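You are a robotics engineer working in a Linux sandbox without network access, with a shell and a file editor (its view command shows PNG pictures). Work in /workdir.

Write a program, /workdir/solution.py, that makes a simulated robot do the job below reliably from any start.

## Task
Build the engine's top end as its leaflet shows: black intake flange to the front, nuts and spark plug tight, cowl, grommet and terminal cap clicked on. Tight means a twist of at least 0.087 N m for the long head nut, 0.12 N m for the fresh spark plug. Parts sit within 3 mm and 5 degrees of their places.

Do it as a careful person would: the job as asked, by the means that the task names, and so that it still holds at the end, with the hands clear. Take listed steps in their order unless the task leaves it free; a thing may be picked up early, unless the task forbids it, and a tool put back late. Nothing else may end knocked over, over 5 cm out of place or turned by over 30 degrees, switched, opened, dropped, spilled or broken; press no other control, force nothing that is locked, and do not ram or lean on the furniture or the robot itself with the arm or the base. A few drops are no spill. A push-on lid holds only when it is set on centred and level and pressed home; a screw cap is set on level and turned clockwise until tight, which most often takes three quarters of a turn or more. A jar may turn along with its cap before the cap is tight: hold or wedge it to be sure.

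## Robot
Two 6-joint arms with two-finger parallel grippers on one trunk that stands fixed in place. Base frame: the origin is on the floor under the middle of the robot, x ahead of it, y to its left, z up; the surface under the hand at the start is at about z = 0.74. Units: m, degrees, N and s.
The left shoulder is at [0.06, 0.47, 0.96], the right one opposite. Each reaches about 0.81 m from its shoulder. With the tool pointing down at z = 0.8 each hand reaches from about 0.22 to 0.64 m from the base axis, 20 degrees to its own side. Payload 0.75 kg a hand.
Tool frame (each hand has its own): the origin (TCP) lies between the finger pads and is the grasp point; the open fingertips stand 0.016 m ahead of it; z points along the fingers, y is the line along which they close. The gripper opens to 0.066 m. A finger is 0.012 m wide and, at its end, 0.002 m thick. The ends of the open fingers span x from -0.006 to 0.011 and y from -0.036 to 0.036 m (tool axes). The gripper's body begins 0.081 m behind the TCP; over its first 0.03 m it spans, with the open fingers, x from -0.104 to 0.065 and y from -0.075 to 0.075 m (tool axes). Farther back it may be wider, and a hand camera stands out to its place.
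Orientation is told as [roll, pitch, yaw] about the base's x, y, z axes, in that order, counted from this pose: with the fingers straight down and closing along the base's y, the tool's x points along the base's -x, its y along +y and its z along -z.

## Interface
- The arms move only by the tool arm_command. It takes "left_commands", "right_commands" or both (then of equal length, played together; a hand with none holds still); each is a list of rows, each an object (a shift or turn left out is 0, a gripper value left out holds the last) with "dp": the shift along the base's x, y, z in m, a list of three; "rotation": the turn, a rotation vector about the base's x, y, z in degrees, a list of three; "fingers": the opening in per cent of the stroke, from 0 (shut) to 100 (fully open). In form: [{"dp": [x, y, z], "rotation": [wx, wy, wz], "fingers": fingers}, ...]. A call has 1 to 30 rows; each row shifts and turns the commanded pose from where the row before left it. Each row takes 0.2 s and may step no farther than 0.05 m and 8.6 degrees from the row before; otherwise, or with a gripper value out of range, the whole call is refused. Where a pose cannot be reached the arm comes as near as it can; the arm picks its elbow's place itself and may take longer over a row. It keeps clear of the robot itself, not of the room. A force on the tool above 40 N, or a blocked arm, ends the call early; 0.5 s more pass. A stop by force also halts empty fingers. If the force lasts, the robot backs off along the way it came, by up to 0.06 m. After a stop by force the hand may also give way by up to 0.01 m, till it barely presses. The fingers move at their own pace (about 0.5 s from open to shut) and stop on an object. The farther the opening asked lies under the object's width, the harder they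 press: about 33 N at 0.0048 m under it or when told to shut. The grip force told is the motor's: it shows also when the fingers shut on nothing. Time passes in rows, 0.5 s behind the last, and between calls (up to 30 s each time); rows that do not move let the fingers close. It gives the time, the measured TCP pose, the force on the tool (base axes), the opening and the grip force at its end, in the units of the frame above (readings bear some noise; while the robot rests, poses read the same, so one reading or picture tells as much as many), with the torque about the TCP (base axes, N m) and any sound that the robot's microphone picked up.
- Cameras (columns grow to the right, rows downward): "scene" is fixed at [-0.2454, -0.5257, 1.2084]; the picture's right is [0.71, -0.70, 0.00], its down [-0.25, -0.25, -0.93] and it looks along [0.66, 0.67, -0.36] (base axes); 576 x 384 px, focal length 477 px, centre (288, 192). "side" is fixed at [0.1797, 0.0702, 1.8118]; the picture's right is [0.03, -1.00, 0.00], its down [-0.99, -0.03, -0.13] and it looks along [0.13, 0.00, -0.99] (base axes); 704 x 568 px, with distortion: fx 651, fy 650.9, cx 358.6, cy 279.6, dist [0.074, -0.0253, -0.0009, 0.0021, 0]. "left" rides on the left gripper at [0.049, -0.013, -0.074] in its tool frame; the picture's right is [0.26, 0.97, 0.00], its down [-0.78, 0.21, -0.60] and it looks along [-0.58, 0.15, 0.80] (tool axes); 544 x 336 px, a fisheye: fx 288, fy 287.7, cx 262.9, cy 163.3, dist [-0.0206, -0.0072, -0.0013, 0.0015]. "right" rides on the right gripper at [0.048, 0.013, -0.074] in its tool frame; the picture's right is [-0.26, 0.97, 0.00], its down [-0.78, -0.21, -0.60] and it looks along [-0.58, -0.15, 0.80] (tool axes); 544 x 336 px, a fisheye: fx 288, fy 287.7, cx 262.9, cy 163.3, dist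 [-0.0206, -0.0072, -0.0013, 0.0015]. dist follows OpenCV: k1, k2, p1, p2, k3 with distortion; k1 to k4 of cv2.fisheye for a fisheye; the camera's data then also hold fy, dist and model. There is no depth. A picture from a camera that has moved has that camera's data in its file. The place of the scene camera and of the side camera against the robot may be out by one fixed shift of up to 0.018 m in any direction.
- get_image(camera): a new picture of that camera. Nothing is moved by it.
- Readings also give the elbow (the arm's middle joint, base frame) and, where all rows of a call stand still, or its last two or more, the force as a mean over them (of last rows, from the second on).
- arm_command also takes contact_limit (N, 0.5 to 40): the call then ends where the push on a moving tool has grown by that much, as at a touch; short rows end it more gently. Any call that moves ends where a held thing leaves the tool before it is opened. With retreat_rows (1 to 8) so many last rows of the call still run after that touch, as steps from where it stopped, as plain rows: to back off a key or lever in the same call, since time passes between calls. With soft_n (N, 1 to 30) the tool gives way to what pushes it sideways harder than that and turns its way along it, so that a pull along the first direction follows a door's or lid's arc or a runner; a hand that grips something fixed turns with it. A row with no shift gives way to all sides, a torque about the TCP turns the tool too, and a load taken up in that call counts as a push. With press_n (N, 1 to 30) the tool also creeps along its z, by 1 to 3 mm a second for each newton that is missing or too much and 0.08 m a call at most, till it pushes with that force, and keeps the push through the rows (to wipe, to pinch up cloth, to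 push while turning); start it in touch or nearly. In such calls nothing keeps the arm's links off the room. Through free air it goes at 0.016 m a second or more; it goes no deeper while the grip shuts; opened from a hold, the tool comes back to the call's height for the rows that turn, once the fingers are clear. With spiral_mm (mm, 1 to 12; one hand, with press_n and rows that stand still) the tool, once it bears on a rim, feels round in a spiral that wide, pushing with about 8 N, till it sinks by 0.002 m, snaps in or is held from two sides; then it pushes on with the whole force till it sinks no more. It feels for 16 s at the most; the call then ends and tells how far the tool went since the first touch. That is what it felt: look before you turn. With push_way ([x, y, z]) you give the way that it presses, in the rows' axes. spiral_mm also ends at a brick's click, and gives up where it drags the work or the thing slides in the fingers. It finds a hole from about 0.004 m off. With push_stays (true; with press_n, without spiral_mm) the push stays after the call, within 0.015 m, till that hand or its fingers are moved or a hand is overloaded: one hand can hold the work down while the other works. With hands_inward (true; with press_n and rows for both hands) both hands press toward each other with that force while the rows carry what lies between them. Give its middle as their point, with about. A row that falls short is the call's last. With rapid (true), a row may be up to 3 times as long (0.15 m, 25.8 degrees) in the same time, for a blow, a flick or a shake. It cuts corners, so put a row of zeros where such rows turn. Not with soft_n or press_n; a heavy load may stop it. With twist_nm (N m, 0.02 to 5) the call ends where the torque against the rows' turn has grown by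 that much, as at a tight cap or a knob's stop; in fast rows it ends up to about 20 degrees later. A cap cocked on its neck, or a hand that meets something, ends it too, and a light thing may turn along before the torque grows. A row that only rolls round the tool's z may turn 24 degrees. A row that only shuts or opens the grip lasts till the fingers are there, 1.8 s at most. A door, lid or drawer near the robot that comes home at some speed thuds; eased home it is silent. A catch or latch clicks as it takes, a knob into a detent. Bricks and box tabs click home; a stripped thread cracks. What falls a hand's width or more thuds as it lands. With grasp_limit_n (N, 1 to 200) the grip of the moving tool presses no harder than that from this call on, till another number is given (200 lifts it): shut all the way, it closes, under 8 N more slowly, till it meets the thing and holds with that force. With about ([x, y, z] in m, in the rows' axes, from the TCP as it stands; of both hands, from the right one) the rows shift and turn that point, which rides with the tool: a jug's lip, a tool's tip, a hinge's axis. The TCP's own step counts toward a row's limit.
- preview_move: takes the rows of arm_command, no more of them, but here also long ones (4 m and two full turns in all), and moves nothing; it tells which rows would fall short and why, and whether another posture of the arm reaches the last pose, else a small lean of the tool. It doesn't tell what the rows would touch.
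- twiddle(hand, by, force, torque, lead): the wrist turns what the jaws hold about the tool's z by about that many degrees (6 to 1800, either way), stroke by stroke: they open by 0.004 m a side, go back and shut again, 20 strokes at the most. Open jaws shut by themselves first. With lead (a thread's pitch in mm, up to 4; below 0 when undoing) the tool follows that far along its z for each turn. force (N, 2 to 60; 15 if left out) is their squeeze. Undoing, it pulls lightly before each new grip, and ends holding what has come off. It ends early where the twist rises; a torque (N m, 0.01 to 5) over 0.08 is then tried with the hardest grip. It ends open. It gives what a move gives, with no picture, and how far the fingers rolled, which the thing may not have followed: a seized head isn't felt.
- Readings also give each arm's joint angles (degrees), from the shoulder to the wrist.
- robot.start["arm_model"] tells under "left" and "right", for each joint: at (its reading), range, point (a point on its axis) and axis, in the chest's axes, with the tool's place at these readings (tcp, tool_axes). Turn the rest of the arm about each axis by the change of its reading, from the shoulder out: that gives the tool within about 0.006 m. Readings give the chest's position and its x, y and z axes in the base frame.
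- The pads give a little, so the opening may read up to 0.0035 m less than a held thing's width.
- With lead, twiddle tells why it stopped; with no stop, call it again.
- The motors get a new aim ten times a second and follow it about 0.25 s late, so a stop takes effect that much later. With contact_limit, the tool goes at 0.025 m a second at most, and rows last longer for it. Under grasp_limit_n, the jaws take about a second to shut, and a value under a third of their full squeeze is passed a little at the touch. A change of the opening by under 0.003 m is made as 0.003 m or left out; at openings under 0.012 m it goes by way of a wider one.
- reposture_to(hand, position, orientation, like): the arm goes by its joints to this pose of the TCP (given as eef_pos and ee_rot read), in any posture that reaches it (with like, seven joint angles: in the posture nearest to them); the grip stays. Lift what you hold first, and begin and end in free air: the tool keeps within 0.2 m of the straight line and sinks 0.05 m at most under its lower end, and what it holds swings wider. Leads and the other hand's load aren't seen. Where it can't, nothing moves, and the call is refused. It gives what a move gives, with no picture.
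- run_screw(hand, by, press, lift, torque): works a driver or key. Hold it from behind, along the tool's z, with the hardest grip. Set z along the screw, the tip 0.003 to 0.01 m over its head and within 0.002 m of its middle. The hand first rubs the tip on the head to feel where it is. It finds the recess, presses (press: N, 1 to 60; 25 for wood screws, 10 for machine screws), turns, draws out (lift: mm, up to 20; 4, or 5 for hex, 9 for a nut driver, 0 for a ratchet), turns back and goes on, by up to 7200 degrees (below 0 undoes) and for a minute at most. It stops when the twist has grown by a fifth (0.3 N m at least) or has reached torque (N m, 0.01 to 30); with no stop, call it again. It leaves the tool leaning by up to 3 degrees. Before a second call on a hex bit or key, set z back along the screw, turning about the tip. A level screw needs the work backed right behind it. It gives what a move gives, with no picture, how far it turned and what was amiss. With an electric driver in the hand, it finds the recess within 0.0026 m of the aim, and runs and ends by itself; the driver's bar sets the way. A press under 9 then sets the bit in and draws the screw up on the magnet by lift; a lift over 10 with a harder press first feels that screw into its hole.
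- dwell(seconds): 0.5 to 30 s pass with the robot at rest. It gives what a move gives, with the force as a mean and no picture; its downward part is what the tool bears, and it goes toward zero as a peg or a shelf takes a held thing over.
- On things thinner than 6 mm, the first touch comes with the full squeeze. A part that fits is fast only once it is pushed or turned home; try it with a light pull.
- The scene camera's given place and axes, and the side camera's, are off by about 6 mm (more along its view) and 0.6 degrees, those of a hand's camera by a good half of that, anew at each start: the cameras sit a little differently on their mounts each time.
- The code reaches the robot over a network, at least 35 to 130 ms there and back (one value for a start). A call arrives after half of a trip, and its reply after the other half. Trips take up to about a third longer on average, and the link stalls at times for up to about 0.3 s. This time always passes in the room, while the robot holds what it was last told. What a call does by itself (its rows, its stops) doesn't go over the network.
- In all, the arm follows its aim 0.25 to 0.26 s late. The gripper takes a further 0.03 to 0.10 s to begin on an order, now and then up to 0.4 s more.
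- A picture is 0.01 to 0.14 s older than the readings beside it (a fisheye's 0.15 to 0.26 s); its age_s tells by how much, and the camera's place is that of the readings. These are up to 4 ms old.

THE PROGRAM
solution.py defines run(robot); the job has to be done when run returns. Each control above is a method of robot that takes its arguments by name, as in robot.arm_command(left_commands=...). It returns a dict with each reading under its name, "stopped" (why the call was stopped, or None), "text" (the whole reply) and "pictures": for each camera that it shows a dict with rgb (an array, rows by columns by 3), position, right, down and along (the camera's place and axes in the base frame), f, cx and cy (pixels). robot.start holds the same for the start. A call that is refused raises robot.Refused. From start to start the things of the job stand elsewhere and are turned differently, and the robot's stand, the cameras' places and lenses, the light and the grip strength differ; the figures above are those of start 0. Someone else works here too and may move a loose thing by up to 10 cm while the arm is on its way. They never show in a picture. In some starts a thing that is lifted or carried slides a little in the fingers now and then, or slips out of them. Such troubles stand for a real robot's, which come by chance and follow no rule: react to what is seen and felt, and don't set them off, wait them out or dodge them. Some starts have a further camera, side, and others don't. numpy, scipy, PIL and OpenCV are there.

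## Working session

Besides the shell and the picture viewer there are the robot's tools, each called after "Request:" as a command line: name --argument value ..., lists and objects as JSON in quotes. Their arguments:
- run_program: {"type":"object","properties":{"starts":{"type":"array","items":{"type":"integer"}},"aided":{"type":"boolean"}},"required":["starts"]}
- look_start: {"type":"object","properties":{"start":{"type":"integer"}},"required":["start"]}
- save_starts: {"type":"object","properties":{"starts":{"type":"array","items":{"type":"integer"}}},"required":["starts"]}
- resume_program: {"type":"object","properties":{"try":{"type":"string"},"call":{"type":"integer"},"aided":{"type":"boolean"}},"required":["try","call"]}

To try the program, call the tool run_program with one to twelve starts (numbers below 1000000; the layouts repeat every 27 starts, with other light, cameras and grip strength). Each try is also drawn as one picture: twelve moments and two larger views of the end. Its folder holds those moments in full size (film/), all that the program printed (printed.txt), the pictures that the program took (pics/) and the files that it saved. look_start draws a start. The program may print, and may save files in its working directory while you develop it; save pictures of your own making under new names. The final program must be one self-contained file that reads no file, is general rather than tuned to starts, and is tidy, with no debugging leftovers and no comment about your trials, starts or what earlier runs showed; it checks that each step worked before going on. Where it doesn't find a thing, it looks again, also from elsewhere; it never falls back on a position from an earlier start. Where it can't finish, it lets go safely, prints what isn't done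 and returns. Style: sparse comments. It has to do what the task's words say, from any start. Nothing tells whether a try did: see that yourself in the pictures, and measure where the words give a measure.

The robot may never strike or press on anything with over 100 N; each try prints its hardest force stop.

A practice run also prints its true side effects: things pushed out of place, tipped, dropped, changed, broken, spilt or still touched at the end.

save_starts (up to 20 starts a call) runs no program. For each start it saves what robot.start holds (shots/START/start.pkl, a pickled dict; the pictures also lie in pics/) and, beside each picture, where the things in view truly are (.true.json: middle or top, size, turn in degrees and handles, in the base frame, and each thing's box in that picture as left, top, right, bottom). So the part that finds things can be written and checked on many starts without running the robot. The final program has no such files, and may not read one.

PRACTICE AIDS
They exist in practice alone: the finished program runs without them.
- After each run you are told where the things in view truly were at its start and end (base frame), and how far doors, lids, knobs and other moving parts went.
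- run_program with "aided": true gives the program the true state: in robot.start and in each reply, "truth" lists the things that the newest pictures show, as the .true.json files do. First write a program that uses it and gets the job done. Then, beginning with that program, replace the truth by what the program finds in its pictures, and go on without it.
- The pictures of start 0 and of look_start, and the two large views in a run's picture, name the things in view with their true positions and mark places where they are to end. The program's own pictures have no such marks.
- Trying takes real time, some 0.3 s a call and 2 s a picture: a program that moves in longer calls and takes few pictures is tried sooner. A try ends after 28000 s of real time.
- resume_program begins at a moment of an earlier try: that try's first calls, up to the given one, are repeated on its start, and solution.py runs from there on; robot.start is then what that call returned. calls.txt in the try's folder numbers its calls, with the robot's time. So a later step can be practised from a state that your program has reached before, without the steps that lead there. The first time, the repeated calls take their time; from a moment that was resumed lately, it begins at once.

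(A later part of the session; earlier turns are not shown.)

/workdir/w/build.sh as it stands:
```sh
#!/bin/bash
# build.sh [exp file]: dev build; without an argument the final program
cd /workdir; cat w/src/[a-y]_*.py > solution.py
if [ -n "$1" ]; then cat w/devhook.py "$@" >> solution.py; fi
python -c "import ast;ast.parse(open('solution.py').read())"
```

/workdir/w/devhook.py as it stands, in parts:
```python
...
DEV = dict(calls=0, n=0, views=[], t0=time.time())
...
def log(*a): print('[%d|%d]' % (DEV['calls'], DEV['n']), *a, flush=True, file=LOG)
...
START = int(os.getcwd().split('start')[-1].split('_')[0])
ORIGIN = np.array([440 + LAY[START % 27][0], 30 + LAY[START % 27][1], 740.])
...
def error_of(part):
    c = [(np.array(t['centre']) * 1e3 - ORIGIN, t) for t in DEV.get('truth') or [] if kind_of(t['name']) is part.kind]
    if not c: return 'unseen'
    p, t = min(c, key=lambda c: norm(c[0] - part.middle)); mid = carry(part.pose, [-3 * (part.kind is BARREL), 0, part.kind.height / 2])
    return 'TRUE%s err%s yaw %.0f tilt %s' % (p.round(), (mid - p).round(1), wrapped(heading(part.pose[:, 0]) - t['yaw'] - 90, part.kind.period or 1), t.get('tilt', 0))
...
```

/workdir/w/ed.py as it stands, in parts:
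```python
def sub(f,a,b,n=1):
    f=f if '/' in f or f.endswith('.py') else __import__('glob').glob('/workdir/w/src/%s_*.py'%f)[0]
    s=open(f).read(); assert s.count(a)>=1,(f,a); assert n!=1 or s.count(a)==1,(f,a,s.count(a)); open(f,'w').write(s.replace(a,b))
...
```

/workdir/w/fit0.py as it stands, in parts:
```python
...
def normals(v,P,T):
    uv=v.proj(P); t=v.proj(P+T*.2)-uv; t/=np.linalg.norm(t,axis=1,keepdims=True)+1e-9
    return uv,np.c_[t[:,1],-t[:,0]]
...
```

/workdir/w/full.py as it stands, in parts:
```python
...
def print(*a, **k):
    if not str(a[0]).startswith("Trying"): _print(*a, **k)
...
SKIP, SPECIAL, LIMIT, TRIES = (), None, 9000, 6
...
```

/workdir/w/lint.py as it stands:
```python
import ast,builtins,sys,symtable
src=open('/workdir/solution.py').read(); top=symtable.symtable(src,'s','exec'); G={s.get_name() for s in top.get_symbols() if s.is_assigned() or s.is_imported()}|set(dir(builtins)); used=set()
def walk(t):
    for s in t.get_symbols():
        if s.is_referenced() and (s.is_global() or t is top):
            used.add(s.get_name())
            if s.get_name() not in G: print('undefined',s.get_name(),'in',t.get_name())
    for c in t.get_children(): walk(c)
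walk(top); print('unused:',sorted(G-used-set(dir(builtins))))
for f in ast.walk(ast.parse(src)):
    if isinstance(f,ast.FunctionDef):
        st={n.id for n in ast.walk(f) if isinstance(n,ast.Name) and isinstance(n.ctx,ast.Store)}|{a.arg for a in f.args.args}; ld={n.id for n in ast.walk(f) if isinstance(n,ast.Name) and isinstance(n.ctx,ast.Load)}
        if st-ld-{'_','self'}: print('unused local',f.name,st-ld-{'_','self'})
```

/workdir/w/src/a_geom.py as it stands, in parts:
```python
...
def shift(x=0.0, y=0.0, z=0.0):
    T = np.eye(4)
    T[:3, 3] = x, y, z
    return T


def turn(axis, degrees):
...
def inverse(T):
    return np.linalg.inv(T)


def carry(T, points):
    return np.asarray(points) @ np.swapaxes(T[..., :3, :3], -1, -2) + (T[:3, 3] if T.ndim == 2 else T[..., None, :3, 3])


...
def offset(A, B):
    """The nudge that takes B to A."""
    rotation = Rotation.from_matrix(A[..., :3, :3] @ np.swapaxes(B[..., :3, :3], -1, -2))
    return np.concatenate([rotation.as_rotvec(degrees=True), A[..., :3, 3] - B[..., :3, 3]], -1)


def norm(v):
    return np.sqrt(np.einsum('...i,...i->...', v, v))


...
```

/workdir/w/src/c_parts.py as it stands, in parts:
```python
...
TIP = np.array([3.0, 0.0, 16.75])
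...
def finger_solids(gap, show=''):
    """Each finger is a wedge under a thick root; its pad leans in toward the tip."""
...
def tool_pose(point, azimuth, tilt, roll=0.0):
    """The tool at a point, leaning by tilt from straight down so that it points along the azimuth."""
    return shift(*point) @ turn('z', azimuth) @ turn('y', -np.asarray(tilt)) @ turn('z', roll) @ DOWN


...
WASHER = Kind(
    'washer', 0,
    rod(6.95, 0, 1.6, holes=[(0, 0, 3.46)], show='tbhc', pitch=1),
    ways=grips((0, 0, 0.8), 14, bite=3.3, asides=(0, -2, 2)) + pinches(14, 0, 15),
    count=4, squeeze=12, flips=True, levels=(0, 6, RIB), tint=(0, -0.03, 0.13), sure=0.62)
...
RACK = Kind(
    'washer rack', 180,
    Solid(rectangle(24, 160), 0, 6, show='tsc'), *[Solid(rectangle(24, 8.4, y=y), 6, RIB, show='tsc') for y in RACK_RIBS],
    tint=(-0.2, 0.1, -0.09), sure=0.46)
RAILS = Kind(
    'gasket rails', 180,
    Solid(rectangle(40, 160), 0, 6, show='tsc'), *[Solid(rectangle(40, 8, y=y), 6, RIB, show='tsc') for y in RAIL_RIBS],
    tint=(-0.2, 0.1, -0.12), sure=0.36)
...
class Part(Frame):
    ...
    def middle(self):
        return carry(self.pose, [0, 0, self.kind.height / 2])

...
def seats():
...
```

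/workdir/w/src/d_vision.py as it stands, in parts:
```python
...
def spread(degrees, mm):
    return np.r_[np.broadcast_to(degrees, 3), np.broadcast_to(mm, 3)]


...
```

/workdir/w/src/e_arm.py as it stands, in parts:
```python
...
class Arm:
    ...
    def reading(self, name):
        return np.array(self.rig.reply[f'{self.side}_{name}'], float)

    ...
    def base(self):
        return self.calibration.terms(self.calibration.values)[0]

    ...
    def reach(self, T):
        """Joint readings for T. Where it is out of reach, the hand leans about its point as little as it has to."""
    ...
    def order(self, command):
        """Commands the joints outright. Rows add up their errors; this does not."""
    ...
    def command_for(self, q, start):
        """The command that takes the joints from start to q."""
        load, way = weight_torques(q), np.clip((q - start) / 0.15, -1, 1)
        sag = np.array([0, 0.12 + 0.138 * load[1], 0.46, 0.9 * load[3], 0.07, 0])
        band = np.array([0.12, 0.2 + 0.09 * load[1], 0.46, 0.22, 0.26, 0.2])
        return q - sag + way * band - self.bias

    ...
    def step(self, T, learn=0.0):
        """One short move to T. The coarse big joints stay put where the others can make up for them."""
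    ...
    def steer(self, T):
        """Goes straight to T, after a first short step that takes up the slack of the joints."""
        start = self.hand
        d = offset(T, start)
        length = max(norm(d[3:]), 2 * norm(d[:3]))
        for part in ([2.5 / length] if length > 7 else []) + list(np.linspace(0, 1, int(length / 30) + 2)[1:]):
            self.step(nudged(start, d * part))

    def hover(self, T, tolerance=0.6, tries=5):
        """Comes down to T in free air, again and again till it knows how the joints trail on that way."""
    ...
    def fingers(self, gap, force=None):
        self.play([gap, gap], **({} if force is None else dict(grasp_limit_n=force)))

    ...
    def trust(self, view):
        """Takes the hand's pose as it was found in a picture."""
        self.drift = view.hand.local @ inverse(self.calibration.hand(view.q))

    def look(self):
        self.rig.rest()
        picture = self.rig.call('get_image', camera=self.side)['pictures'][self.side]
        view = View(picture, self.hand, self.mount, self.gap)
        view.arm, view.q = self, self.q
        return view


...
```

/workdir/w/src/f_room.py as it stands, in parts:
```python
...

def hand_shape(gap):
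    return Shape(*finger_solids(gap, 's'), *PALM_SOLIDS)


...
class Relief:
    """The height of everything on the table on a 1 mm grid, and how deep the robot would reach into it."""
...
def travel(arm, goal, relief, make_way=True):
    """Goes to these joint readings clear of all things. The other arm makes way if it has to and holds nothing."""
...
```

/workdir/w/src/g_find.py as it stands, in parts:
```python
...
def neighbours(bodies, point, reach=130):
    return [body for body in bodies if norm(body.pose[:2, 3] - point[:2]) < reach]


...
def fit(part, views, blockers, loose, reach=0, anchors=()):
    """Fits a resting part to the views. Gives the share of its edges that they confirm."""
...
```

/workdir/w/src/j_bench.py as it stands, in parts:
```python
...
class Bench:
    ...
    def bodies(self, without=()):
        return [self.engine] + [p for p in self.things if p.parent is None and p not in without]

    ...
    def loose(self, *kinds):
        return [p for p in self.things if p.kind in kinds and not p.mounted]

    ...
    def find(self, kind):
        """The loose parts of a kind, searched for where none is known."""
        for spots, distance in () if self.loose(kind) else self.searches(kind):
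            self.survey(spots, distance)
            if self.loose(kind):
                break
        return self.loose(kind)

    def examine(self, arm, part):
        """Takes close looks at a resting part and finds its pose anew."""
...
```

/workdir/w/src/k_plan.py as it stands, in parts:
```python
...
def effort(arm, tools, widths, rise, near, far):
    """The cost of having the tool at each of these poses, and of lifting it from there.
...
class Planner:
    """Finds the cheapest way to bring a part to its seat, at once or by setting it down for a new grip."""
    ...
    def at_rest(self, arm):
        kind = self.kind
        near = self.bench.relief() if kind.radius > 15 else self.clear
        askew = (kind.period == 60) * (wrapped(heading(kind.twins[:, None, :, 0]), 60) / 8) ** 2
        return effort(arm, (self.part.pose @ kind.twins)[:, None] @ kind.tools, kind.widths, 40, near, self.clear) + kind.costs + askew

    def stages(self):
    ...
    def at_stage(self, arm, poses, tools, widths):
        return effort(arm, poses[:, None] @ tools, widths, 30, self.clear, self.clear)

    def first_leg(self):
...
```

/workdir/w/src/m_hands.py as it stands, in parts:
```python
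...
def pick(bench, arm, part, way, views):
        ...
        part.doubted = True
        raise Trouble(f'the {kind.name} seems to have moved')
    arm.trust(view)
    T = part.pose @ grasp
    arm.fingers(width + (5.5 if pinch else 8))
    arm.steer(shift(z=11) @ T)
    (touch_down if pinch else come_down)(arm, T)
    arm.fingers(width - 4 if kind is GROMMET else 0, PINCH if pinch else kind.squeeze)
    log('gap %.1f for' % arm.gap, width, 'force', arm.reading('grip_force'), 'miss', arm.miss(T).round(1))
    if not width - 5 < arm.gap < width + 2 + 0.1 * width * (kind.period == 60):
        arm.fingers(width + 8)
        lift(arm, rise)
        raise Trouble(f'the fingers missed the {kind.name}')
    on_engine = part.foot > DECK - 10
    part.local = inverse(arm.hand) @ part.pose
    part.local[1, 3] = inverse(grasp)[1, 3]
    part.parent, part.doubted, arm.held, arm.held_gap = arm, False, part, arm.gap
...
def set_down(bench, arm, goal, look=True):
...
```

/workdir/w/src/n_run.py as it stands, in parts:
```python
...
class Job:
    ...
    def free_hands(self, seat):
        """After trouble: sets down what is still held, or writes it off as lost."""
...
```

```bash
cd /workdir; cat w/ed.py; cat > /tmp/e.py <<'E'
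import sys; sys.path.insert(0,'w')
from ed import *
sub('k','''        return effort(arm, (self.part.pose @ kind.twins)[:, None] @ kind.tools, kind.widths, 40, near, self.clear) + kind.costs + askew
''','''        tools = (self.part.pose @ kind.twins)[:, None] @ kind.tools
        return effort(arm, tools, kind.widths, 40, near, self.clear) + kind.costs + askew + self.crowding(tools)

    def crowding(self, tools):
        """The cost of the fingers' coming near a rib as they shut on a washer. The relief is too coarse for that."""
        cost = 0
        for holder in self.bench.loose(RACK, RAILS) if self.kind is WASHER else ():
            points = carry(inverse(holder.pose) @ tools, np.r_[finger_ridges(12.6), finger_ridges(19.5)])
            for rib in holder.shape.solids[1:]:
                if norm(points.reshape(-1, 3).mean(0) - rib.middle) < 40:
                    cost = cost + 8 * np.maximum(2.2 - (points @ rib.normals.T - rib.levels).max(-1).min(-1), 0) ** 3
        return cost
''')
sub('k','''        return effort(arm, poses[:, None] @ tools, widths, 30, self.clear, self.clear)
''','''        return effort(arm, poses[:, None] @ tools, widths, 30, self.clear, self.clear) + self.crowding(poses[:, None] @ tools)
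''')
sub('f','''def hand_shape(gap):''','''def finger_ridges(gap):
    """Points along the long edges of the fingers' ends."""
    return np.concatenate([np.linspace(s.corners[4:], s.corners[:4], 40)[:11].reshape(-1, 3) for s in finger_solids(gap)[::2]])


def hand_shape(gap):''')
E
python /tmp/e.py
cat > w/b51.py <<'E'

def pinch_lab(job):
    bench, arm, seat, rng = job.bench, job.rig.right, job.seats[4], np.random.default_rng(START)
    out = open('trials.txt', 'w'); part = None
    relief = bench.relief(); room = cv2.distanceTransform((relief.heights < 1).astype(np.uint8), cv2.DIST_L2, 3)
    pts = np.array([(x, y) for x in range(-120, 41, 5) for y in range(-300, -99, 5)])
    spot = pts[(np.minimum(room[tuple((pts - Relief.CORNER).T)], 50) - 0.03 * np.abs(norm(pts - arm.base[:2, 3]) - 400)).argmax()]; log('spot', spot, room[tuple(spot - Relief.CORNER)])
    while time.time() - DEV['t0'] < LIMIT:
        try:
            job.free_hands(seat)
            if part not in bench.things:
                part = max(bench.find(WASHER), key=lambda p: p.foot)
                views = bench.examine(arm, part); P = Planner(bench, part, seat); c = P.at_rest(arm)
                i, way = np.unravel_index(c.argmin(), c.shape); part.local = part.local @ WASHER.twins[i]
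                pick(bench, arm, part, way, views)
                poses = shift(*spot) @ WASHER.turns
                set_down(bench, arm, poses[P.at_stage(arm, shift(z=4) @ poses, inverse(part.local)[None], WASHER.widths[[way]]).argmin()])
            views = bench.examine(arm, part); clear = bench.relief([part]); e0 = error_of(part)
            flat = shift(*part.middle[:2], 0)
            for _ in range(200):
                side, tilt, inset, yaw = rng.choice([1, -1]), rng.choice([0, 6, 12, 18, 26]), rng.uniform(-1, 5), rng.uniform(0, 360)
                T = flat @ turn('z', yaw) @ tool_pose((-side * inset, 0, 0), 0, side * tilt) @ shift(*-TIP - [side * 4.7, 0, 0])
                if effort(arm, (shift(z=.4) @ T)[None], np.array([14]), 40, clear, clear)[0] < 6: break
            depth, target = rng.choice([1, 2, 3.5]), rng.choice([11.8, 11.2, 10])
            travel(arm, arm.reach(shift(z=16) @ T), bench.relief())
            view = arm.look(); fit(part, views + [view], neighbours(bench.bodies(), part.middle), spread(2, 1.5)); arm.trust(view)
            T = shift(*(part.middle - flat[:3, 3])[:2]) @ T
            arm.fingers(19.5, 200)
            arm.hover(shift(z=4) @ T, 0.7, tries=3); arm.step(shift(z=-depth) @ T)
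            F = arm.reading('force'); W = inverse(shift(*part.middle[:2], 0) @ turn('z', yaw))
            def state():
                H = W @ arm.hand; c = carry(H, TIP + [side * 4.7, 0, 0]); d = offset(arm.hand, T)[:3] @ turn('z', yaw)[:3, :3]
                return [-side * c[0], c[1], c[2], d[0], tilt - side * d[1]]
            a = state(); arm.fingers(target); b = state(); g0, gf, F2 = arm.gap, float(arm.reading('grip_force')), arm.reading('force')
            H = arm.hand; gaps = []
            for z in 3, 16, 40, 16:
                arm.order(arm.command_for(arm.reach(shift(z=z) @ H), arm.q)); gaps.append(arm.gap)
            arm.look(); tr = [t for t in DEV['truth'] if 'washer' in t['name'] and 'rack' not in t['name']]
            t = min(tr, key=lambda t: norm((np.array(t['centre']) * 1e3 - ORIGIN - part.middle)[:2])) if tr else dict(centre=[0, 0, 0])
            held = float(arm.reading('grip_force')) > 2.5 and arm.gap > target + 0.35
            print(*np.round([side, tilt, depth, target, *a, F[2], *b, F2[2], g0, gf, gaps[0], arm.gap, float(arm.reading('grip_force')), t['centre'][2] * 1e3 - 740, t.get('tilt', 0), held], 2), file=out, flush=True)
            if held:
                H = shift(*np.clip(spot - part.middle[:2], -4, 4)) @ H
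                for z in 5, 0.5: arm.order(arm.command_for(arm.reach(shift(z=z) @ H), arm.q))
                part.local = shift(*np.clip(spot - part.middle[:2], -4, 4)) @ part.local
            arm.fingers(21); arm.steer(shift(z=16) @ H)
        except Trouble as t: log('TROUBLE', t)
LIMIT = 1900
if START in (220, 221, 234, 217, 238, 235, 229, 226, 232): SPECIAL = pinch_lab
else: SKIP = range(4, 12); LIMIT = 2600
E
w/build.sh w/full.py w/b51.py; python w/lint.py; grep -n "def fit\b" -A14 w/src/*.py | cut -d- -f3- | head -30; ls w/resume.txt
```

```text
def sub(f,a,b,n=1):
    f=f if '/' in f or f.endswith('.py') else __import__('glob').glob('/workdir/w/src/%s_*.py'%f)[0]
    s=open(f).read(); assert s.count(a)>=1,(f,a); assert n!=1 or s.count(a)==1,(f,a,s.count(a)); open(f,'w').write(s.replace(a,b))
def between(f,a,b,new):
    f=f if '/' in f or f.endswith('.py') else __import__('glob').glob('/workdir/w/src/%s_*.py'%f)[0]
    s=open(f).read(); assert s.count(a)==1,(f,a,s.count(a)); i=s.index(a); j=s.index(b,i+1) if b else len(s); open(f,'w').write(s[:i]+new+s[j:])
unused: ['TRACE', 'run', 'shots', 'true_of']
unused local shot {'ims', 'P'}
unused local pinch_lab {'e0'}
w/src/g_find.py:88:def fit(part, views, blockers, loose, reach=0, anchors=()):
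    """Fits a resting part to the views. Gives the share of its edges that they confirm."""
    free = {view.hand: (view.hand.local, spread(0.12, 0.5)) for view in views}
    free[part] = part.local, loose
    pairs = dict.fromkeys((view, body) for view in views for body in [part, *anchors])
    support, _ = refine(pairs, free, blockers, (9, 7, 6, 5)[4 - reach:] + (4, 3, 2, 1.5, 1.5))
    return share({pair: value for pair, value in support.items() if pair[1] is part})


def has_its_colour(part, views):
    """Whether the middling colour just inside a part's edges is that of its kind."""
    tints = [np.zeros((1, 3))]
    for view in views:
        edges = view.outline(part)
        P = carry(part.pose, edges[:, :3])ls: cannot access 'w/resume.txt': No such file or directory
```

```bash
cd /workdir; cat w/p1.py | head -30; OMP_NUM_THREADS=1 timeout 280 python w/p1.py 125 132 2>&1 | grep -i "washer\|Error\|Trace" | cut -c1-160
```

```text
exec(open('w/dev.py').read())
cv2.setNumThreads(1)
def bench_of(s):
    b=offline(SURV[s],s,'survey'); truth=b.things
    things,unknown=pickle.load(open('/tmp/det%d.pkl'%s,'rb'))
    K={k.name:k for k in KINDS}
    b.things=[Part(K[n],T) for n,T in things if n!='washer']+[p for p in truth if p.kind is WASHER]
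    b.unknown=unknown; b.unseen[:]=False; b.floor=clutter_heights(b.unknown,b.rig.left.base[0,3]+116)
    return b
if __name__=='__main__':
  for s in map(int,sys.argv[1:]):
    b=bench_of(s); out=[]; t=time.time()
    for seat in seats():
        L=[]
        log=lambda *a:L.append(a)
        pl=[Planner(b,p,seat) for p in b.loose(seat.kind)]
        p=min(pl,key=lambda p:min(p.at_rest(a).min() for a in b.rig.arms))
        c,arm,way,tw,stage=p.first_leg(); k=seat.kind
        if c>45: out.append('%s %s%.0f(%.0f)%s%.0f%s'%(k.name.split()[0][:4],arm.side[0].upper(),c,p.at_rest(arm)[:,way].min(),'tp'[int(k.pinched[way])],lean(k.tools[way]@DOWN),'' if stage is None else 'S%.0f'%stage[0,2,3]))
        p.part.local=seat.pose; p.part.mounted=True
    print(s-108,'%.0fs'%(time.time()-t),' '.join(out),flush=True)
```

```bash
cd /workdir; OMP_NUM_THREADS=1 timeout 280 python w/p1.py 125 132 2>&1 | tail -5 | cut -c1-400
```

```text
17 44s barr L92(11)t30S0 wash R62(55)t54 wash R99(25)p0S15 nut R62(6)t18S0 nut R103(67)t54 spar R187(164)t54 cowl R57(3)t6S0
24 67s wash R114(5)t12S0 wash R68(27)p0S15 wash R256(213)p34S15 nut R47(10)t30S0 nut L52(41)t60
```

Request:
run_program --starts '[220,221,234,217,238,235,229,226,232,219,231,228]' --aided true

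```text
start 220: the program ran to its end; ended at 1988 s after 1759 calls; force stops 1, the hardest at 62 N; side effects: none; picture: runs/051_start220/film.png
truly, at the start (base frame, m): base gasket middle [0.355, 0.25, 0.756], turned -90.0 degrees; cylinder barrel middle [0.488, 0.148, 0.764], turned 98.0 degrees; copper head gasket middle [0.355, 0.16, 0.756], turned -90.0 degrees; cylinder head middle [0.484, 0.265, 0.754], turned -14.0 degrees; head washer middle [0.335, -0.179, 0.756], turned -90.0 degrees; head washer middle [0.335, -0.223, 0.756], turned -90.0 degrees; head washer middle [0.335, -0.267, 0.756], turned -90.0 degrees; head washer middle [0.335, -0.311, 0.756], turned -90.0 degrees; long head nut middle [0.518, -0.12, 0.745], turned 139.0 degrees; long head nut middle [0.512, -0.195, 0.748], turned -96.0 degrees; long head nut middle [0.294, -0.261, 0.748], turned -53.0 degrees; long head nut middle [0.283, -0.204, 0.748], turned -72.0 degrees; fresh spark plug middle [0.465, -0.17, 0.767], turned -90.0 degrees; red cowl middle [0.49, -0.285, 0.761], turned -126.0 degrees; cowl grommet middle [0.609, -0.062, 0.747], turned -76.0 degrees; terminal cap middle [0.571, -0.293, 0.756], turned -119.0 degrees
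truly, at the end (base frame, m): base gasket middle [0.355, 0.25, 0.756], turned -90.0 degrees; cylinder barrel middle [0.488, 0.148, 0.764], turned 98.0 degrees; copper head gasket middle [0.355, 0.16, 0.756], turned -90.0 degrees; cylinder head middle [0.484, 0.265, 0.754], turned -14.0 degrees; head washer middle [0.408, -0.26, 0.741], turned 41.0 degrees; head washer middle [0.335, -0.223, 0.756], turned -90.0 degrees; head washer middle [0.335, -0.267, 0.756], turned -90.0 degrees; head washer middle [0.335, -0.311, 0.756], turned -90.0 degrees; long head nut middle [0.518, -0.12, 0.745], turned 139.0 degrees; long head nut middle [0.512, -0.195, 0.748], turned -96.0 degrees; long head nut middle [0.294, -0.261, 0.748], turned -53.0 degrees; long head nut middle [0.283, -0.204, 0.748], turned -72.0 degrees; fresh spark plug middle [0.465, -0.17, 0.767], turned -90.0 degrees; red cowl middle [0.49, -0.285, 0.761], turned -126.0 degrees; cowl grommet middle [0.609, -0.062, 0.747], turned -76.0 degrees; terminal cap middle [0.571, -0.293, 0.756], turned -119.0 degrees
done 0 t=1988 real 1926 cpu 85

start 221: the program ran to its end; ended at 1928 s after 1663 calls; force stops 3, the hardest at 50 N; side effects: none; picture: runs/051_start221/film.png
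truly, at the start (base frame, m): base gasket middle [0.305, 0.25, 0.756], turned -90.0 degrees; cylinder barrel middle [0.423, 0.116, 0.764], turned 26.0 degrees; copper head gasket middle [0.305, 0.16, 0.756], turned -90.0 degrees; cylinder head middle [0.513, 0.237, 0.754], turned 164.0 degrees; head washer middle [0.285, -0.179, 0.756], turned -90.0 degrees; head washer middle [0.285, -0.223, 0.756], turned -90.0 degrees; head washer middle [0.285, -0.267, 0.756], turned -90.0 degrees; head washer middle [0.285, -0.311, 0.756], turned -90.0 degrees; long head nut middle [0.364, -0.19, 0.748], turned -111.0 degrees; long head nut middle [0.374, -0.107, 0.748], turned -95.0 degrees; long head nut middle [0.273, -0.135, 0.748], turned -74.0 degrees; long head nut middle [0.348, -0.253, 0.745], turned 90.0 degrees; fresh spark plug middle [0.415, -0.199, 0.749], turned 177.0 degrees; red cowl middle [0.435, -0.299, 0.761], turned -77.0 degrees; cowl grommet middle [0.548, -0.117, 0.747], turned -99.0 degrees; terminal cap middle [0.485, -0.201, 0.749], turned -111.0 degrees
truly, at the end (base frame, m): base gasket middle [0.305, 0.25, 0.756], turned -90.0 degrees; cylinder barrel middle [0.423, 0.116, 0.764], turned 26.0 degrees; copper head gasket middle [0.305, 0.16, 0.756], turned -90.0 degrees; cylinder head middle [0.513, 0.237, 0.754], turned 164.0 degrees; head washer middle [0.359, -0.307, 0.741], turned -80.0 degrees; head washer middle [0.285, -0.223, 0.756], turned -90.0 degrees; head washer middle [0.285, -0.267, 0.756], turned -90.0 degrees; head washer middle [0.285, -0.311, 0.756], turned -90.0 degrees; long head nut middle [0.364, -0.19, 0.748], turned -111.0 degrees; long head nut middle [0.374, -0.107, 0.748], turned -95.0 degrees; long head nut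 middle [0.273, -0.135, 0.748], turned -74.0 degrees; long head nut middle [0.348, -0.253, 0.745], turned 90.0 degrees; fresh spark plug middle [0.415, -0.199, 0.749], turned 177.0 degrees; red cowl middle [0.446, -0.296, 0.761], turned -78.0 degrees; cowl grommet middle [0.548, -0.117, 0.747], turned -99.0 degrees; terminal cap middle [0.485, -0.201, 0.749], turned -111.0 degrees
done 0 t=1928 real 1915 cpu 82

start 234: the program ran to its end; ended at 2031 s after 1821 calls; force stops 1, the hardest at 40 N; side effects: none; picture: runs/051_start234/film.png
truly, at the start (base frame, m): base gasket middle [0.354, 0.244, 0.756], turned -82.0 degrees; cylinder barrel middle [0.398, -0.03, 0.764], turned 33.0 degrees; copper head gasket middle [0.359, 0.157, 0.756], turned -89.0 degrees; cylinder head middle [0.559, 0.223, 0.754], turned 85.0 degrees; head washer middle [0.328, -0.179, 0.756], turned -89.0 degrees; head washer middle [0.335, -0.223, 0.756], turned -90.0 degrees; head washer middle [0.336, -0.267, 0.756], turned -88.0 degrees; head washer middle [0.335, -0.311, 0.756], turned -90.0 degrees; long head nut middle [0.448, -0.122, 0.748], turned -94.0 degrees; long head nut middle [0.411, -0.225, 0.745], turned 99.0 degrees; long head nut middle [0.493, -0.138, 0.748], turned -129.0 degrees; long head nut middle [0.424, -0.32, 0.748], turned -68.0 degrees; fresh spark plug middle [0.465, -0.17, 0.767], turned -90.0 degrees; red cowl middle [0.512, -0.269, 0.761], turned -148.0 degrees; cowl grommet middle [0.604, -0.12, 0.747], turned 66.0 degrees; terminal cap middle [0.54, -0.134, 0.749], turned 175.0 degrees
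truly, at the end (base frame, m): base gasket middle [0.354, 0.244, 0.756], turned -82.0 degrees; cylinder barrel middle [0.398, -0.03, 0.764], turned 33.0 degrees; copper head gasket middle [0.359, 0.157, 0.756], turned -89.0 degrees; cylinder head middle [0.559, 0.223, 0.754], turned 85.0 degrees; head washer middle [0.395, -0.152, 0.741], turned -43.0 degrees; head washer middle [0.335, -0.223, 0.756], turned -90.0 degrees; head washer middle [0.336, -0.267, 0.756], turned -88.0 degrees; head washer middle [0.335, -0.311, 0.756], turned -90.0 degrees; long head nut middle [0.399, -0.17, 0.748], turned -96.0 degrees; long head nut middle [0.411, -0.225, 0.745], turned 99.0 degrees; long head nut middle [0.493, -0.138, 0.748], turned -129.0 degrees; long head nut middle [0.424, -0.32, 0.748], turned -68.0 degrees; fresh spark plug middle [0.465, -0.17, 0.767], turned -90.0 degrees; red cowl middle [0.512, -0.269, 0.761], turned -148.0 degrees; cowl grommet middle [0.604, -0.12, 0.747], turned 66.0 degrees; terminal cap middle [0.54, -0.134, 0.749], turned 175.0 degrees
done 0 t=2031 real 1928 cpu 81

start 217: the program ran to its end; ended at 1971 s after 1706 calls; force stops 4, the hardest at 54 N; side effects: none; picture: runs/051_start217/film.png
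truly, at the start (base frame, m): base gasket middle [0.305, 0.3, 0.756], turned -90.0 degrees; cylinder barrel middle [0.407, 0.168, 0.764], turned 163.0 degrees; copper head gasket middle [0.305, 0.21, 0.756], turned -90.0 degrees; cylinder head middle [0.418, 0.285, 0.754], turned -75.0 degrees; head washer middle [0.285, -0.129, 0.756], turned -90.0 degrees; head washer middle [0.282, -0.188, 0.747], turned -92.0 degrees; head washer middle [0.285, -0.217, 0.756], turned -90.0 degrees; head washer middle [0.285, -0.261, 0.756], turned -90.0 degrees; long head nut middle [0.366, -0.06, 0.745], turned -141.0 degrees; long head nut middle [0.341, -0.101, 0.748], turned -62.0 degrees; long head nut middle [0.349, -0.183, 0.748], turned -114.0 degrees; long head nut middle [0.354, -0.273, 0.745], turned 169.0 degrees; fresh spark plug middle [0.415, -0.12, 0.767], turned -90.0 degrees; red cowl middle [0.433, -0.194, 0.761], turned -93.0 degrees; cowl grommet middle [0.5, -0.08, 0.747], turned -88.0 degrees; terminal cap middle [0.463, -0.262, 0.756], turned -69.0 degrees
truly, at the end (base frame, m): base gasket middle [0.305, 0.3, 0.756], turned -90.0 degrees; cylinder barrel middle [0.407, 0.168, 0.764], turned 163.0 degrees; copper head gasket middle [0.305, 0.21, 0.756], turned -90.0 degrees; cylinder head middle [0.418, 0.285, 0.754], turned -75.0 degrees; head washer middle [0.361, -0.223, 0.741], turned -60.0 degrees; head washer middle [0.282, -0.188, 0.747], turned -92.0 degrees; head washer middle [0.379, -0.248, 0.741], turned 18.0 degrees; head washer middle [0.285, -0.261, 0.756], turned -90.0 degrees; long head nut middle [0.366, -0.06, 0.745], turned -141.0 degrees; long head nut middle [0.341, -0.101, 0.748], turned -62.0 degrees; long head nut middle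 [0.349, -0.183, 0.748], turned -114.0 degrees; long head nut middle [0.354, -0.273, 0.745], turned 169.0 degrees; fresh spark plug middle [0.415, -0.12, 0.767], turned -90.0 degrees; red cowl middle [0.448, -0.192, 0.761], turned -96.0 degrees; cowl grommet middle [0.5, -0.08, 0.747], turned -88.0 degrees; terminal cap middle [0.463, -0.262, 0.756], turned -69.0 degrees
done 0 t=1971 real 1904 cpu 84

start 238: the program ran to its end; ended at 2054 s after 1737 calls; force stops 3, the hardest at 40 N; side effects: none; picture: runs/051_start238/film.png
truly, at the start (base frame, m): base gasket middle [0.354, 0.252, 0.756], turned -90.0 degrees; cylinder barrel middle [0.404, -0.078, 0.764], turned 86.0 degrees; copper head gasket middle [0.355, 0.16, 0.756], turned -90.0 degrees; cylinder head middle [0.533, 0.304, 0.754], turned 23.0 degrees; head washer middle [0.335, -0.179, 0.756], turned -90.0 degrees; head washer middle [0.339, -0.237, 0.747], turned -88.0 degrees; head washer middle [0.335, -0.267, 0.756], turned -90.0 degrees; head washer middle [0.335, -0.311, 0.756], turned -90.0 degrees; long head nut middle [0.464, -0.115, 0.748], turned -68.0 degrees; long head nut middle [0.377, -0.208, 0.745], turned -97.0 degrees; long head nut middle [0.278, -0.184, 0.748], turned -83.0 degrees; long head nut middle [0.378, -0.288, 0.748], turned -62.0 degrees; fresh spark plug middle [0.465, -0.17, 0.767], turned -90.0 degrees; red cowl middle [0.461, -0.268, 0.761], turned -100.0 degrees; cowl grommet middle [0.566, -0.197, 0.747], turned -118.0 degrees; terminal cap middle [0.695, -0.232, 0.756], turned -57.0 degrees
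truly, at the end (base frame, m): base gasket middle [0.354, 0.252, 0.756], turned -90.0 degrees; cylinder barrel middle [0.405, -0.069, 0.764], turned 88.0 degrees; copper head gasket middle [0.355, 0.16, 0.756], turned -90.0 degrees; cylinder head middle [0.533, 0.304, 0.754], turned 23.0 degrees; head washer middle [0.411, -0.133, 0.741], turned -93.0 degrees; head washer middle [0.339, -0.237, 0.747], turned -88.0 degrees; head washer middle [0.401, -0.158, 0.741], turned 57.0 degrees; head washer middle [0.335, -0.311, 0.756], turned -90.0 degrees; long head nut middle [0.464, -0.115, 0.748], turned -68.0 degrees; long head nut middle [0.377, -0.208, 0.745], turned -97.0 degrees; long head nut middle [0.278, -0.184, 0.748], turned -83.0 degrees; long head nut middle [0.378, -0.288, 0.748], turned -62.0 degrees; fresh spark plug middle [0.465, -0.17, 0.767], turned -90.0 degrees; red cowl middle [0.461, -0.268, 0.761], turned -100.0 degrees; cowl grommet middle [0.566, -0.197, 0.747], turned -118.0 degrees; terminal cap middle [0.695, -0.232, 0.756], turned -57.0 degrees
done 0 t=2054 real 1928 cpu 84

start 235: the program ran to its end; ended at 2051 s after 1722 calls; force stops 0; side effects: none; picture: runs/051_start235/film.png
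truly, at the start (base frame, m): base gasket middle [0.355, 0.3, 0.756], turned -90.0 degrees; cylinder barrel middle [0.541, 0.163, 0.764], turned -130.0 degrees; copper head gasket middle [0.355, 0.21, 0.756], turned -90.0 degrees; cylinder head middle [0.474, 0.263, 0.754], turned -71.0 degrees; head washer middle [0.335, -0.129, 0.756], turned -90.0 degrees; head washer middle [0.331, -0.161, 0.747], turned -90.0 degrees; head washer middle [0.335, -0.217, 0.756], turned -90.0 degrees; head washer middle [0.335, -0.261, 0.756], turned -90.0 degrees; long head nut middle [0.416, -0.145, 0.748], turned -99.0 degrees; long head nut middle [0.432, -0.061, 0.748], turned -66.0 degrees; long head nut middle [0.278, -0.113, 0.748], turned -68.0 degrees; long head nut middle [0.394, -0.213, 0.748], turned -57.0 degrees; fresh spark plug middle [0.465, -0.12, 0.767], turned -90.0 degrees; red cowl middle [0.475, -0.247, 0.761], turned -102.0 degrees; cowl grommet middle [0.539, -0.133, 0.747], turned -65.0 degrees; terminal cap middle [0.569, -0.252, 0.756], turned -57.0 degrees
truly, at the end (base frame, m): base gasket middle [0.355, 0.3, 0.756], turned -90.0 degrees; cylinder barrel middle [0.541, 0.163, 0.764], turned -130.0 degrees; copper head gasket middle [0.355, 0.21, 0.756], turned -90.0 degrees; cylinder head middle [0.474, 0.263, 0.754], turned -71.0 degrees; head washer middle [0.335, -0.129, 0.756], turned -90.0 degrees; head washer middle [0.331, -0.161, 0.747], turned -90.0 degrees; head washer middle [0.335, -0.217, 0.756], turned -90.0 degrees; head washer middle [0.393, -0.083, 0.741], turned -135.0 degrees; long head nut middle [0.416, -0.145, 0.748], turned -99.0 degrees; long head nut middle [0.432, -0.061, 0.748], turned -66.0 degrees; long head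 nut middle [0.278, -0.113, 0.748], turned -68.0 degrees; long head nut middle [0.394, -0.213, 0.748], turned -57.0 degrees; fresh spark plug middle [0.465, -0.12, 0.767], turned -90.0 degrees; red cowl middle [0.475, -0.247, 0.761], turned -102.0 degrees; cowl grommet middle [0.539, -0.133, 0.747], turned -65.0 degrees; terminal cap middle [0.569, -0.252, 0.756], turned -57.0 degrees
done 0 t=2051 real 1935 cpu 83

start 229: the program ran to its end; ended at 2006 s after 1778 calls; force stops 1, the hardest at 40 N; side effects: none; picture: runs/051_start229/film.png
truly, at the start (base frame, m): base gasket middle [0.355, 0.3, 0.756], turned -90.0 degrees; cylinder barrel middle [0.47, 0.19, 0.764], turned 45.0 degrees; copper head gasket middle [0.355, 0.215, 0.756], turned -91.0 degrees; cylinder head middle [0.437, 0.315, 0.754], turned 93.0 degrees; head washer middle [0.335, -0.129, 0.756], turned -90.0 degrees; head washer middle [0.335, -0.173, 0.756], turned -90.0 degrees; head washer middle [0.337, -0.229, 0.747], turned -103.0 degrees; head washer middle [0.335, -0.261, 0.756], turned -90.0 degrees; long head nut middle [0.482, -0.074, 0.748], turned -112.0 degrees; long head nut middle [0.4, -0.129, 0.745], turned -133.0 degrees; long head nut middle [0.283, -0.144, 0.748], turned -65.0 degrees; long head nut middle [0.491, -0.162, 0.748], turned -125.0 degrees; fresh spark plug middle [0.465, -0.12, 0.767], turned -90.0 degrees; red cowl middle [0.477, -0.236, 0.761], turned -93.0 degrees; cowl grommet middle [0.618, -0.142, 0.747], turned -105.0 degrees; terminal cap middle [0.59, -0.245, 0.749], turned -154.0 degrees
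truly, at the end (base frame, m): 
done 0 t=2006 real 1912 cpu 87

start 226: the program ran to its end; ended at 2014 s after 1743 calls; force stops 0; side effects: none; picture: runs/051_start226/film.png
truly, at the start (base frame, m): base gasket middle [0.355, 0.3, 0.756], turned -90.0 degrees; cylinder barrel middle [0.458, 0.206, 0.764], turned 29.0 degrees; copper head gasket middle [0.355, 0.21, 0.756], turned -90.0 degrees; cylinder head middle [0.637, 0.314, 0.754], turned -28.0 degrees; head washer middle [0.336, -0.129, 0.756], turned -90.0 degrees; head washer middle [0.329, -0.161, 0.747], turned -91.0 degrees; head washer middle [0.335, -0.217, 0.756], turned -90.0 degrees; head washer middle [0.335, -0.261, 0.756], turned -90.0 degrees; long head nut middle [0.404, -0.016, 0.745], turned 96.0 degrees; long head nut middle [0.382, -0.167, 0.745], turned 137.0 degrees; long head nut middle [0.288, -0.209, 0.748], turned -64.0 degrees; long head nut middle [0.431, -0.275, 0.748], turned -86.0 degrees; fresh spark plug middle [0.465, -0.12, 0.767], turned -90.0 degrees; red cowl middle [0.463, -0.207, 0.761], turned -106.0 degrees; cowl grommet middle [0.527, -0.103, 0.747], turned -96.0 degrees; terminal cap middle [0.558, -0.184, 0.756], turned -70.0 degrees
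truly, at the end (base frame, m): base gasket middle [0.355, 0.3, 0.756], turned -90.0 degrees; cylinder barrel middle [0.458, 0.206, 0.764], turned 29.0 degrees; copper head gasket middle [0.355, 0.21, 0.756], turned -90.0 degrees; cylinder head middle [0.637, 0.314, 0.754], turned -28.0 degrees; head washer middle [0.396, -0.103, 0.741], turned -82.0 degrees; head washer middle [0.329, -0.161, 0.747], turned -91.0 degrees; head washer middle [0.335, -0.217, 0.756], turned -90.0 degrees; head washer middle [0.335, -0.261, 0.756], turned -90.0 degrees; long head nut middle [0.404, -0.016, 0.745], turned 96.0 degrees; long head nut middle [0.382, -0.167, 0.745], turned 137.0 degrees; long head nut middle [0.288, -0.209, 0.748], turned -64.0 degrees; long head nut middle [0.431, -0.275, 0.748], turned -86.0 degrees; fresh spark plug middle [0.465, -0.12, 0.767], turned -90.0 degrees; red cowl middle [0.463, -0.207, 0.761], turned -106.0 degrees; cowl grommet middle [0.527, -0.103, 0.747], turned -96.0 degrees; terminal cap middle [0.558, -0.184, 0.756], turned -70.0 degrees
done 0 t=2014 real 1930 cpu 81

start 232: the program ran to its end; ended at 2014 s after 1724 calls; force stops 3, the hardest at 40 N; side effects: none; picture: runs/051_start232/film.png
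truly, at the start (base frame, m): base gasket middle [0.355, 0.25, 0.756], turned -90.0 degrees; cylinder barrel middle [0.454, 0.177, 0.764], turned -46.0 degrees; copper head gasket middle [0.353, 0.165, 0.756], turned -89.0 degrees; cylinder head middle [0.391, 0.022, 0.754], turned 96.0 degrees; head washer middle [0.335, -0.179, 0.756], turned -90.0 degrees; head washer middle [0.335, -0.223, 0.756], turned -90.0 degrees; head washer middle [0.335, -0.267, 0.756], turned -90.0 degrees; head washer middle [0.338, -0.297, 0.747], turned -87.0 degrees; long head nut middle [0.403, -0.233, 0.748], turned -92.0 degrees; long head nut middle [0.438, -0.214, 0.745], turned -145.0 degrees; long head nut middle [0.385, -0.265, 0.745], turned 2.0 degrees; long head nut middle [0.389, -0.32, 0.745], turned -82.0 degrees; fresh spark plug middle [0.465, -0.17, 0.767], turned -90.0 degrees; red cowl middle [0.471, -0.3, 0.761], turned -90.0 degrees; cowl grommet middle [0.585, -0.172, 0.747], turned -101.0 degrees; terminal cap middle [0.531, -0.165, 0.756], turned -56.0 degrees
truly, at the end (base frame, m): base gasket middle [0.355, 0.25, 0.756], turned -90.0 degrees; cylinder barrel middle [0.454, 0.177, 0.764], turned -46.0 degrees; copper head gasket middle [0.353, 0.165, 0.756], turned -89.0 degrees; cylinder head middle [0.391, 0.022, 0.754], turned 96.0 degrees; head washer middle [0.335, -0.179, 0.756], turned -90.0 degrees; head washer middle [0.398, -0.155, 0.741], turned 57.0 degrees; head washer middle [0.335, -0.267, 0.756], turned -90.0 degrees; head washer middle [0.338, -0.297, 0.747], turned -87.0 degrees; long head nut middle [0.403, -0.233, 0.748], turned -92.0 degrees; long head nut middle [0.438, -0.214, 0.745], turned -145.0 degrees; long head nut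 middle [0.385, -0.265, 0.745], turned 2.0 degrees; long head nut middle [0.389, -0.32, 0.745], turned -82.0 degrees; fresh spark plug middle [0.465, -0.17, 0.767], turned -90.0 degrees; red cowl middle [0.471, -0.3, 0.761], turned -90.0 degrees; cowl grommet middle [0.585, -0.172, 0.747], turned -101.0 degrees; terminal cap middle [0.531, -0.165, 0.756], turned -56.0 degrees
done 0 t=2014 real 1919 cpu 73

start 219: the program ran to its end; ended at 1073 s after 932 calls; force stops 0; side effects: none; picture: runs/051_start219/film.png
truly, at the start (base frame, m): base gasket middle [0.305, 0.3, 0.756], turned -90.0 degrees; cylinder barrel middle [0.408, 0.139, 0.764], turned -94.0 degrees; copper head gasket middle [0.305, 0.21, 0.756], turned -90.0 degrees; cylinder head middle [0.504, 0.331, 0.754], turned -72.0 degrees; head washer middle [0.285, -0.129, 0.756], turned -90.0 degrees; head washer middle [0.285, -0.173, 0.756], turned -90.0 degrees; head washer middle [0.284, -0.23, 0.747], turned -76.0 degrees; head washer middle [0.285, -0.261, 0.756], turned -90.0 degrees; long head nut middle [0.369, -0.14, 0.748], turned -85.0 degrees; long head nut middle [0.349, -0.182, 0.745], turned 177.0 degrees; long head nut middle [0.424, -0.178, 0.748], turned -92.0 degrees; long head nut middle [0.225, -0.141, 0.748], turned -91.0 degrees; fresh spark plug middle [0.415, -0.12, 0.767], turned -90.0 degrees; red cowl middle [0.445, -0.248, 0.761], turned -81.0 degrees; cowl grommet middle [0.537, -0.063, 0.747], turned -108.0 degrees; terminal cap middle [0.63, -0.148, 0.749], turned 27.0 degrees
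truly, at the end (base frame, m): base gasket middle [0.44, 0.029, 0.823], turned -90.0 degrees; cylinder barrel middle [0.437, 0.03, 0.848], turned -91.0 degrees; copper head gasket middle [0.44, 0.03, 0.872], turned -179.0 degrees; cylinder head middle [0.441, 0.031, 0.887], turned -90.0 degrees; head washer middle [0.285, -0.129, 0.756], turned -90.0 degrees; head washer middle [0.285, -0.173, 0.756], turned -90.0 degrees; head washer middle [0.284, -0.23, 0.747], turned -76.0 degrees; head washer middle [0.285, -0.261, 0.756], turned -90.0 degrees; long head nut middle [0.369, -0.14, 0.748], turned -85.0 degrees; long head nut middle [0.349, -0.182, 0.745], turned 177.0 degrees; long head nut middle [0.424, -0.178, 0.748], turned -92.0 degrees; long head nut middle [0.225, -0.141, 0.748], turned -91.0 degrees; fresh spark plug middle [0.441, 0.031, 0.915], turned 1.0 degrees; red cowl middle [0.441, 0.031, 0.898], turned -90.0 degrees; cowl grommet middle [0.492, -0.144, 0.747], turned -109.0 degrees; terminal cap middle [0.63, -0.148, 0.749], turned 27.0 degrees
done 6 t=1073 real 2611 cpu 82

start 231: the program ran to its end; ended at 1354 s after 1108 calls; force stops 0; side effects: none; picture: runs/051_start231/film.png
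truly, at the start (base frame, m): base gasket middle [0.305, 0.35, 0.756], turned -90.0 degrees; cylinder barrel middle [0.477, 0.217, 0.764], turned 108.0 degrees; copper head gasket middle [0.305, 0.26, 0.756], turned -90.0 degrees; cylinder head middle [0.425, 0.343, 0.754], turned 69.0 degrees; head washer middle [0.285, -0.079, 0.756], turned -90.0 degrees; head washer middle [0.282, -0.135, 0.747], turned -80.0 degrees; head washer middle [0.285, -0.167, 0.756], turned -90.0 degrees; head washer middle [0.285, -0.211, 0.756], turned -90.0 degrees; long head nut middle [0.406, -0.017, 0.745], turned 157.0 degrees; long head nut middle [0.358, -0.116, 0.748], turned -101.0 degrees; long head nut middle [0.247, -0.087, 0.745], turned 7.0 degrees; long head nut middle [0.447, -0.107, 0.748], turned -77.0 degrees; fresh spark plug middle [0.415, -0.07, 0.767], turned -90.0 degrees; red cowl middle [0.45, -0.173, 0.761], turned -96.0 degrees; cowl grommet middle [0.558, 0.037, 0.747], turned -127.0 degrees; terminal cap middle [0.505, -0.085, 0.756], turned -92.0 degrees
truly, at the end (base frame, m): base gasket middle [0.44, 0.08, 0.823], turned -90.0 degrees; cylinder barrel middle [0.437, 0.08, 0.848], turned -90.0 degrees; copper head gasket middle [0.441, 0.08, 0.872], turned -89.0 degrees; cylinder head middle [0.44, 0.081, 0.887], turned 90.0 degrees; head washer middle [0.285, -0.079, 0.756], turned -90.0 degrees; head washer middle [0.282, -0.135, 0.747], turned -80.0 degrees; head washer middle [0.285, -0.167, 0.756], turned -90.0 degrees; head washer middle [0.285, -0.211, 0.756], turned -90.0 degrees; long head nut middle [0.406, -0.017, 0.745], turned 157.0 degrees; long head nut middle [0.358, -0.116, 0.748], turned -101.0 degrees; long head nut middle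 [0.247, -0.087, 0.745], turned 7.0 degrees; long head nut middle [0.447, -0.107, 0.748], turned -77.0 degrees; fresh spark plug middle [0.44, 0.081, 0.915], turned -120.0 degrees; red cowl middle [0.44, 0.081, 0.898], turned -90.0 degrees; cowl grommet middle [0.44, 0.081, 0.921], turned -149.0 degrees; terminal cap middle [0.44, 0.081, 0.938], turned -87.0 degrees
done 8 t=1354 real 2440 cpu 103

start 228: the program ran to its end; ended at 1133 s after 843 calls; force stops 1, the hardest at 43 N; side effects: none; picture: runs/051_start228/film.png
truly, at the start (base frame, m): base gasket middle [0.355, 0.3, 0.756], turned -90.0 degrees; cylinder barrel middle [0.446, 0.32, 0.764], turned 69.0 degrees; copper head gasket middle [0.355, 0.21, 0.756], turned -90.0 degrees; cylinder head middle [0.477, 0.185, 0.754], turned -100.0 degrees; head washer middle [0.335, -0.129, 0.756], turned -90.0 degrees; head washer middle [0.333, -0.186, 0.747], turned -92.0 degrees; head washer middle [0.335, -0.217, 0.756], turned -90.0 degrees; head washer middle [0.335, -0.261, 0.756], turned -90.0 degrees; long head nut middle [0.415, -0.042, 0.745], turned -21.0 degrees; long head nut middle [0.359, -0.087, 0.748], turned -54.0 degrees; long head nut middle [0.298, -0.144, 0.748], turned -95.0 degrees; long head nut middle [0.401, -0.24, 0.745], turned 37.0 degrees; fresh spark plug middle [0.465, -0.12, 0.767], turned -90.0 degrees; red cowl middle [0.468, -0.237, 0.761], turned -80.0 degrees; cowl grommet middle [0.565, -0.083, 0.747], turned -71.0 degrees; terminal cap middle [0.629, -0.158, 0.756], turned -119.0 degrees
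truly, at the end (base frame, m): base gasket middle [0.49, 0.03, 0.823], turned 89.0 degrees; cylinder barrel middle [0.487, 0.03, 0.848], turned -90.0 degrees; copper head gasket middle [0.49, 0.03, 0.872], turned 179.0 degrees; cylinder head middle [0.49, 0.03, 0.887], turned -91.0 degrees; head washer middle [0.335, -0.129, 0.756], turned -90.0 degrees; head washer middle [0.333, -0.186, 0.747], turned -92.0 degrees; head washer middle [0.335, -0.217, 0.756], turned -90.0 degrees; head washer middle [0.335, -0.261, 0.756], turned -90.0 degrees; long head nut middle [0.415, -0.042, 0.745], turned -21.0 degrees; long head nut middle [0.359, -0.087, 0.748], turned -54.0 degrees; long head nut middle [0.298, -0.144, 0.748], turned -95.0 degrees; long head nut middle [0.401, -0.24, 0.745], turned 37.0 degrees; fresh spark plug middle [0.49, 0.03, 0.915], turned -136.0 degrees; red cowl middle [0.49, 0.03, 0.898], turned -91.0 degrees; cowl grommet middle [0.49, 0.03, 0.921], turned -59.0 degrees; terminal cap middle [0.629, -0.158, 0.756], turned -119.0 degrees
done 7 t=1133 real 2604 cpu 78
```

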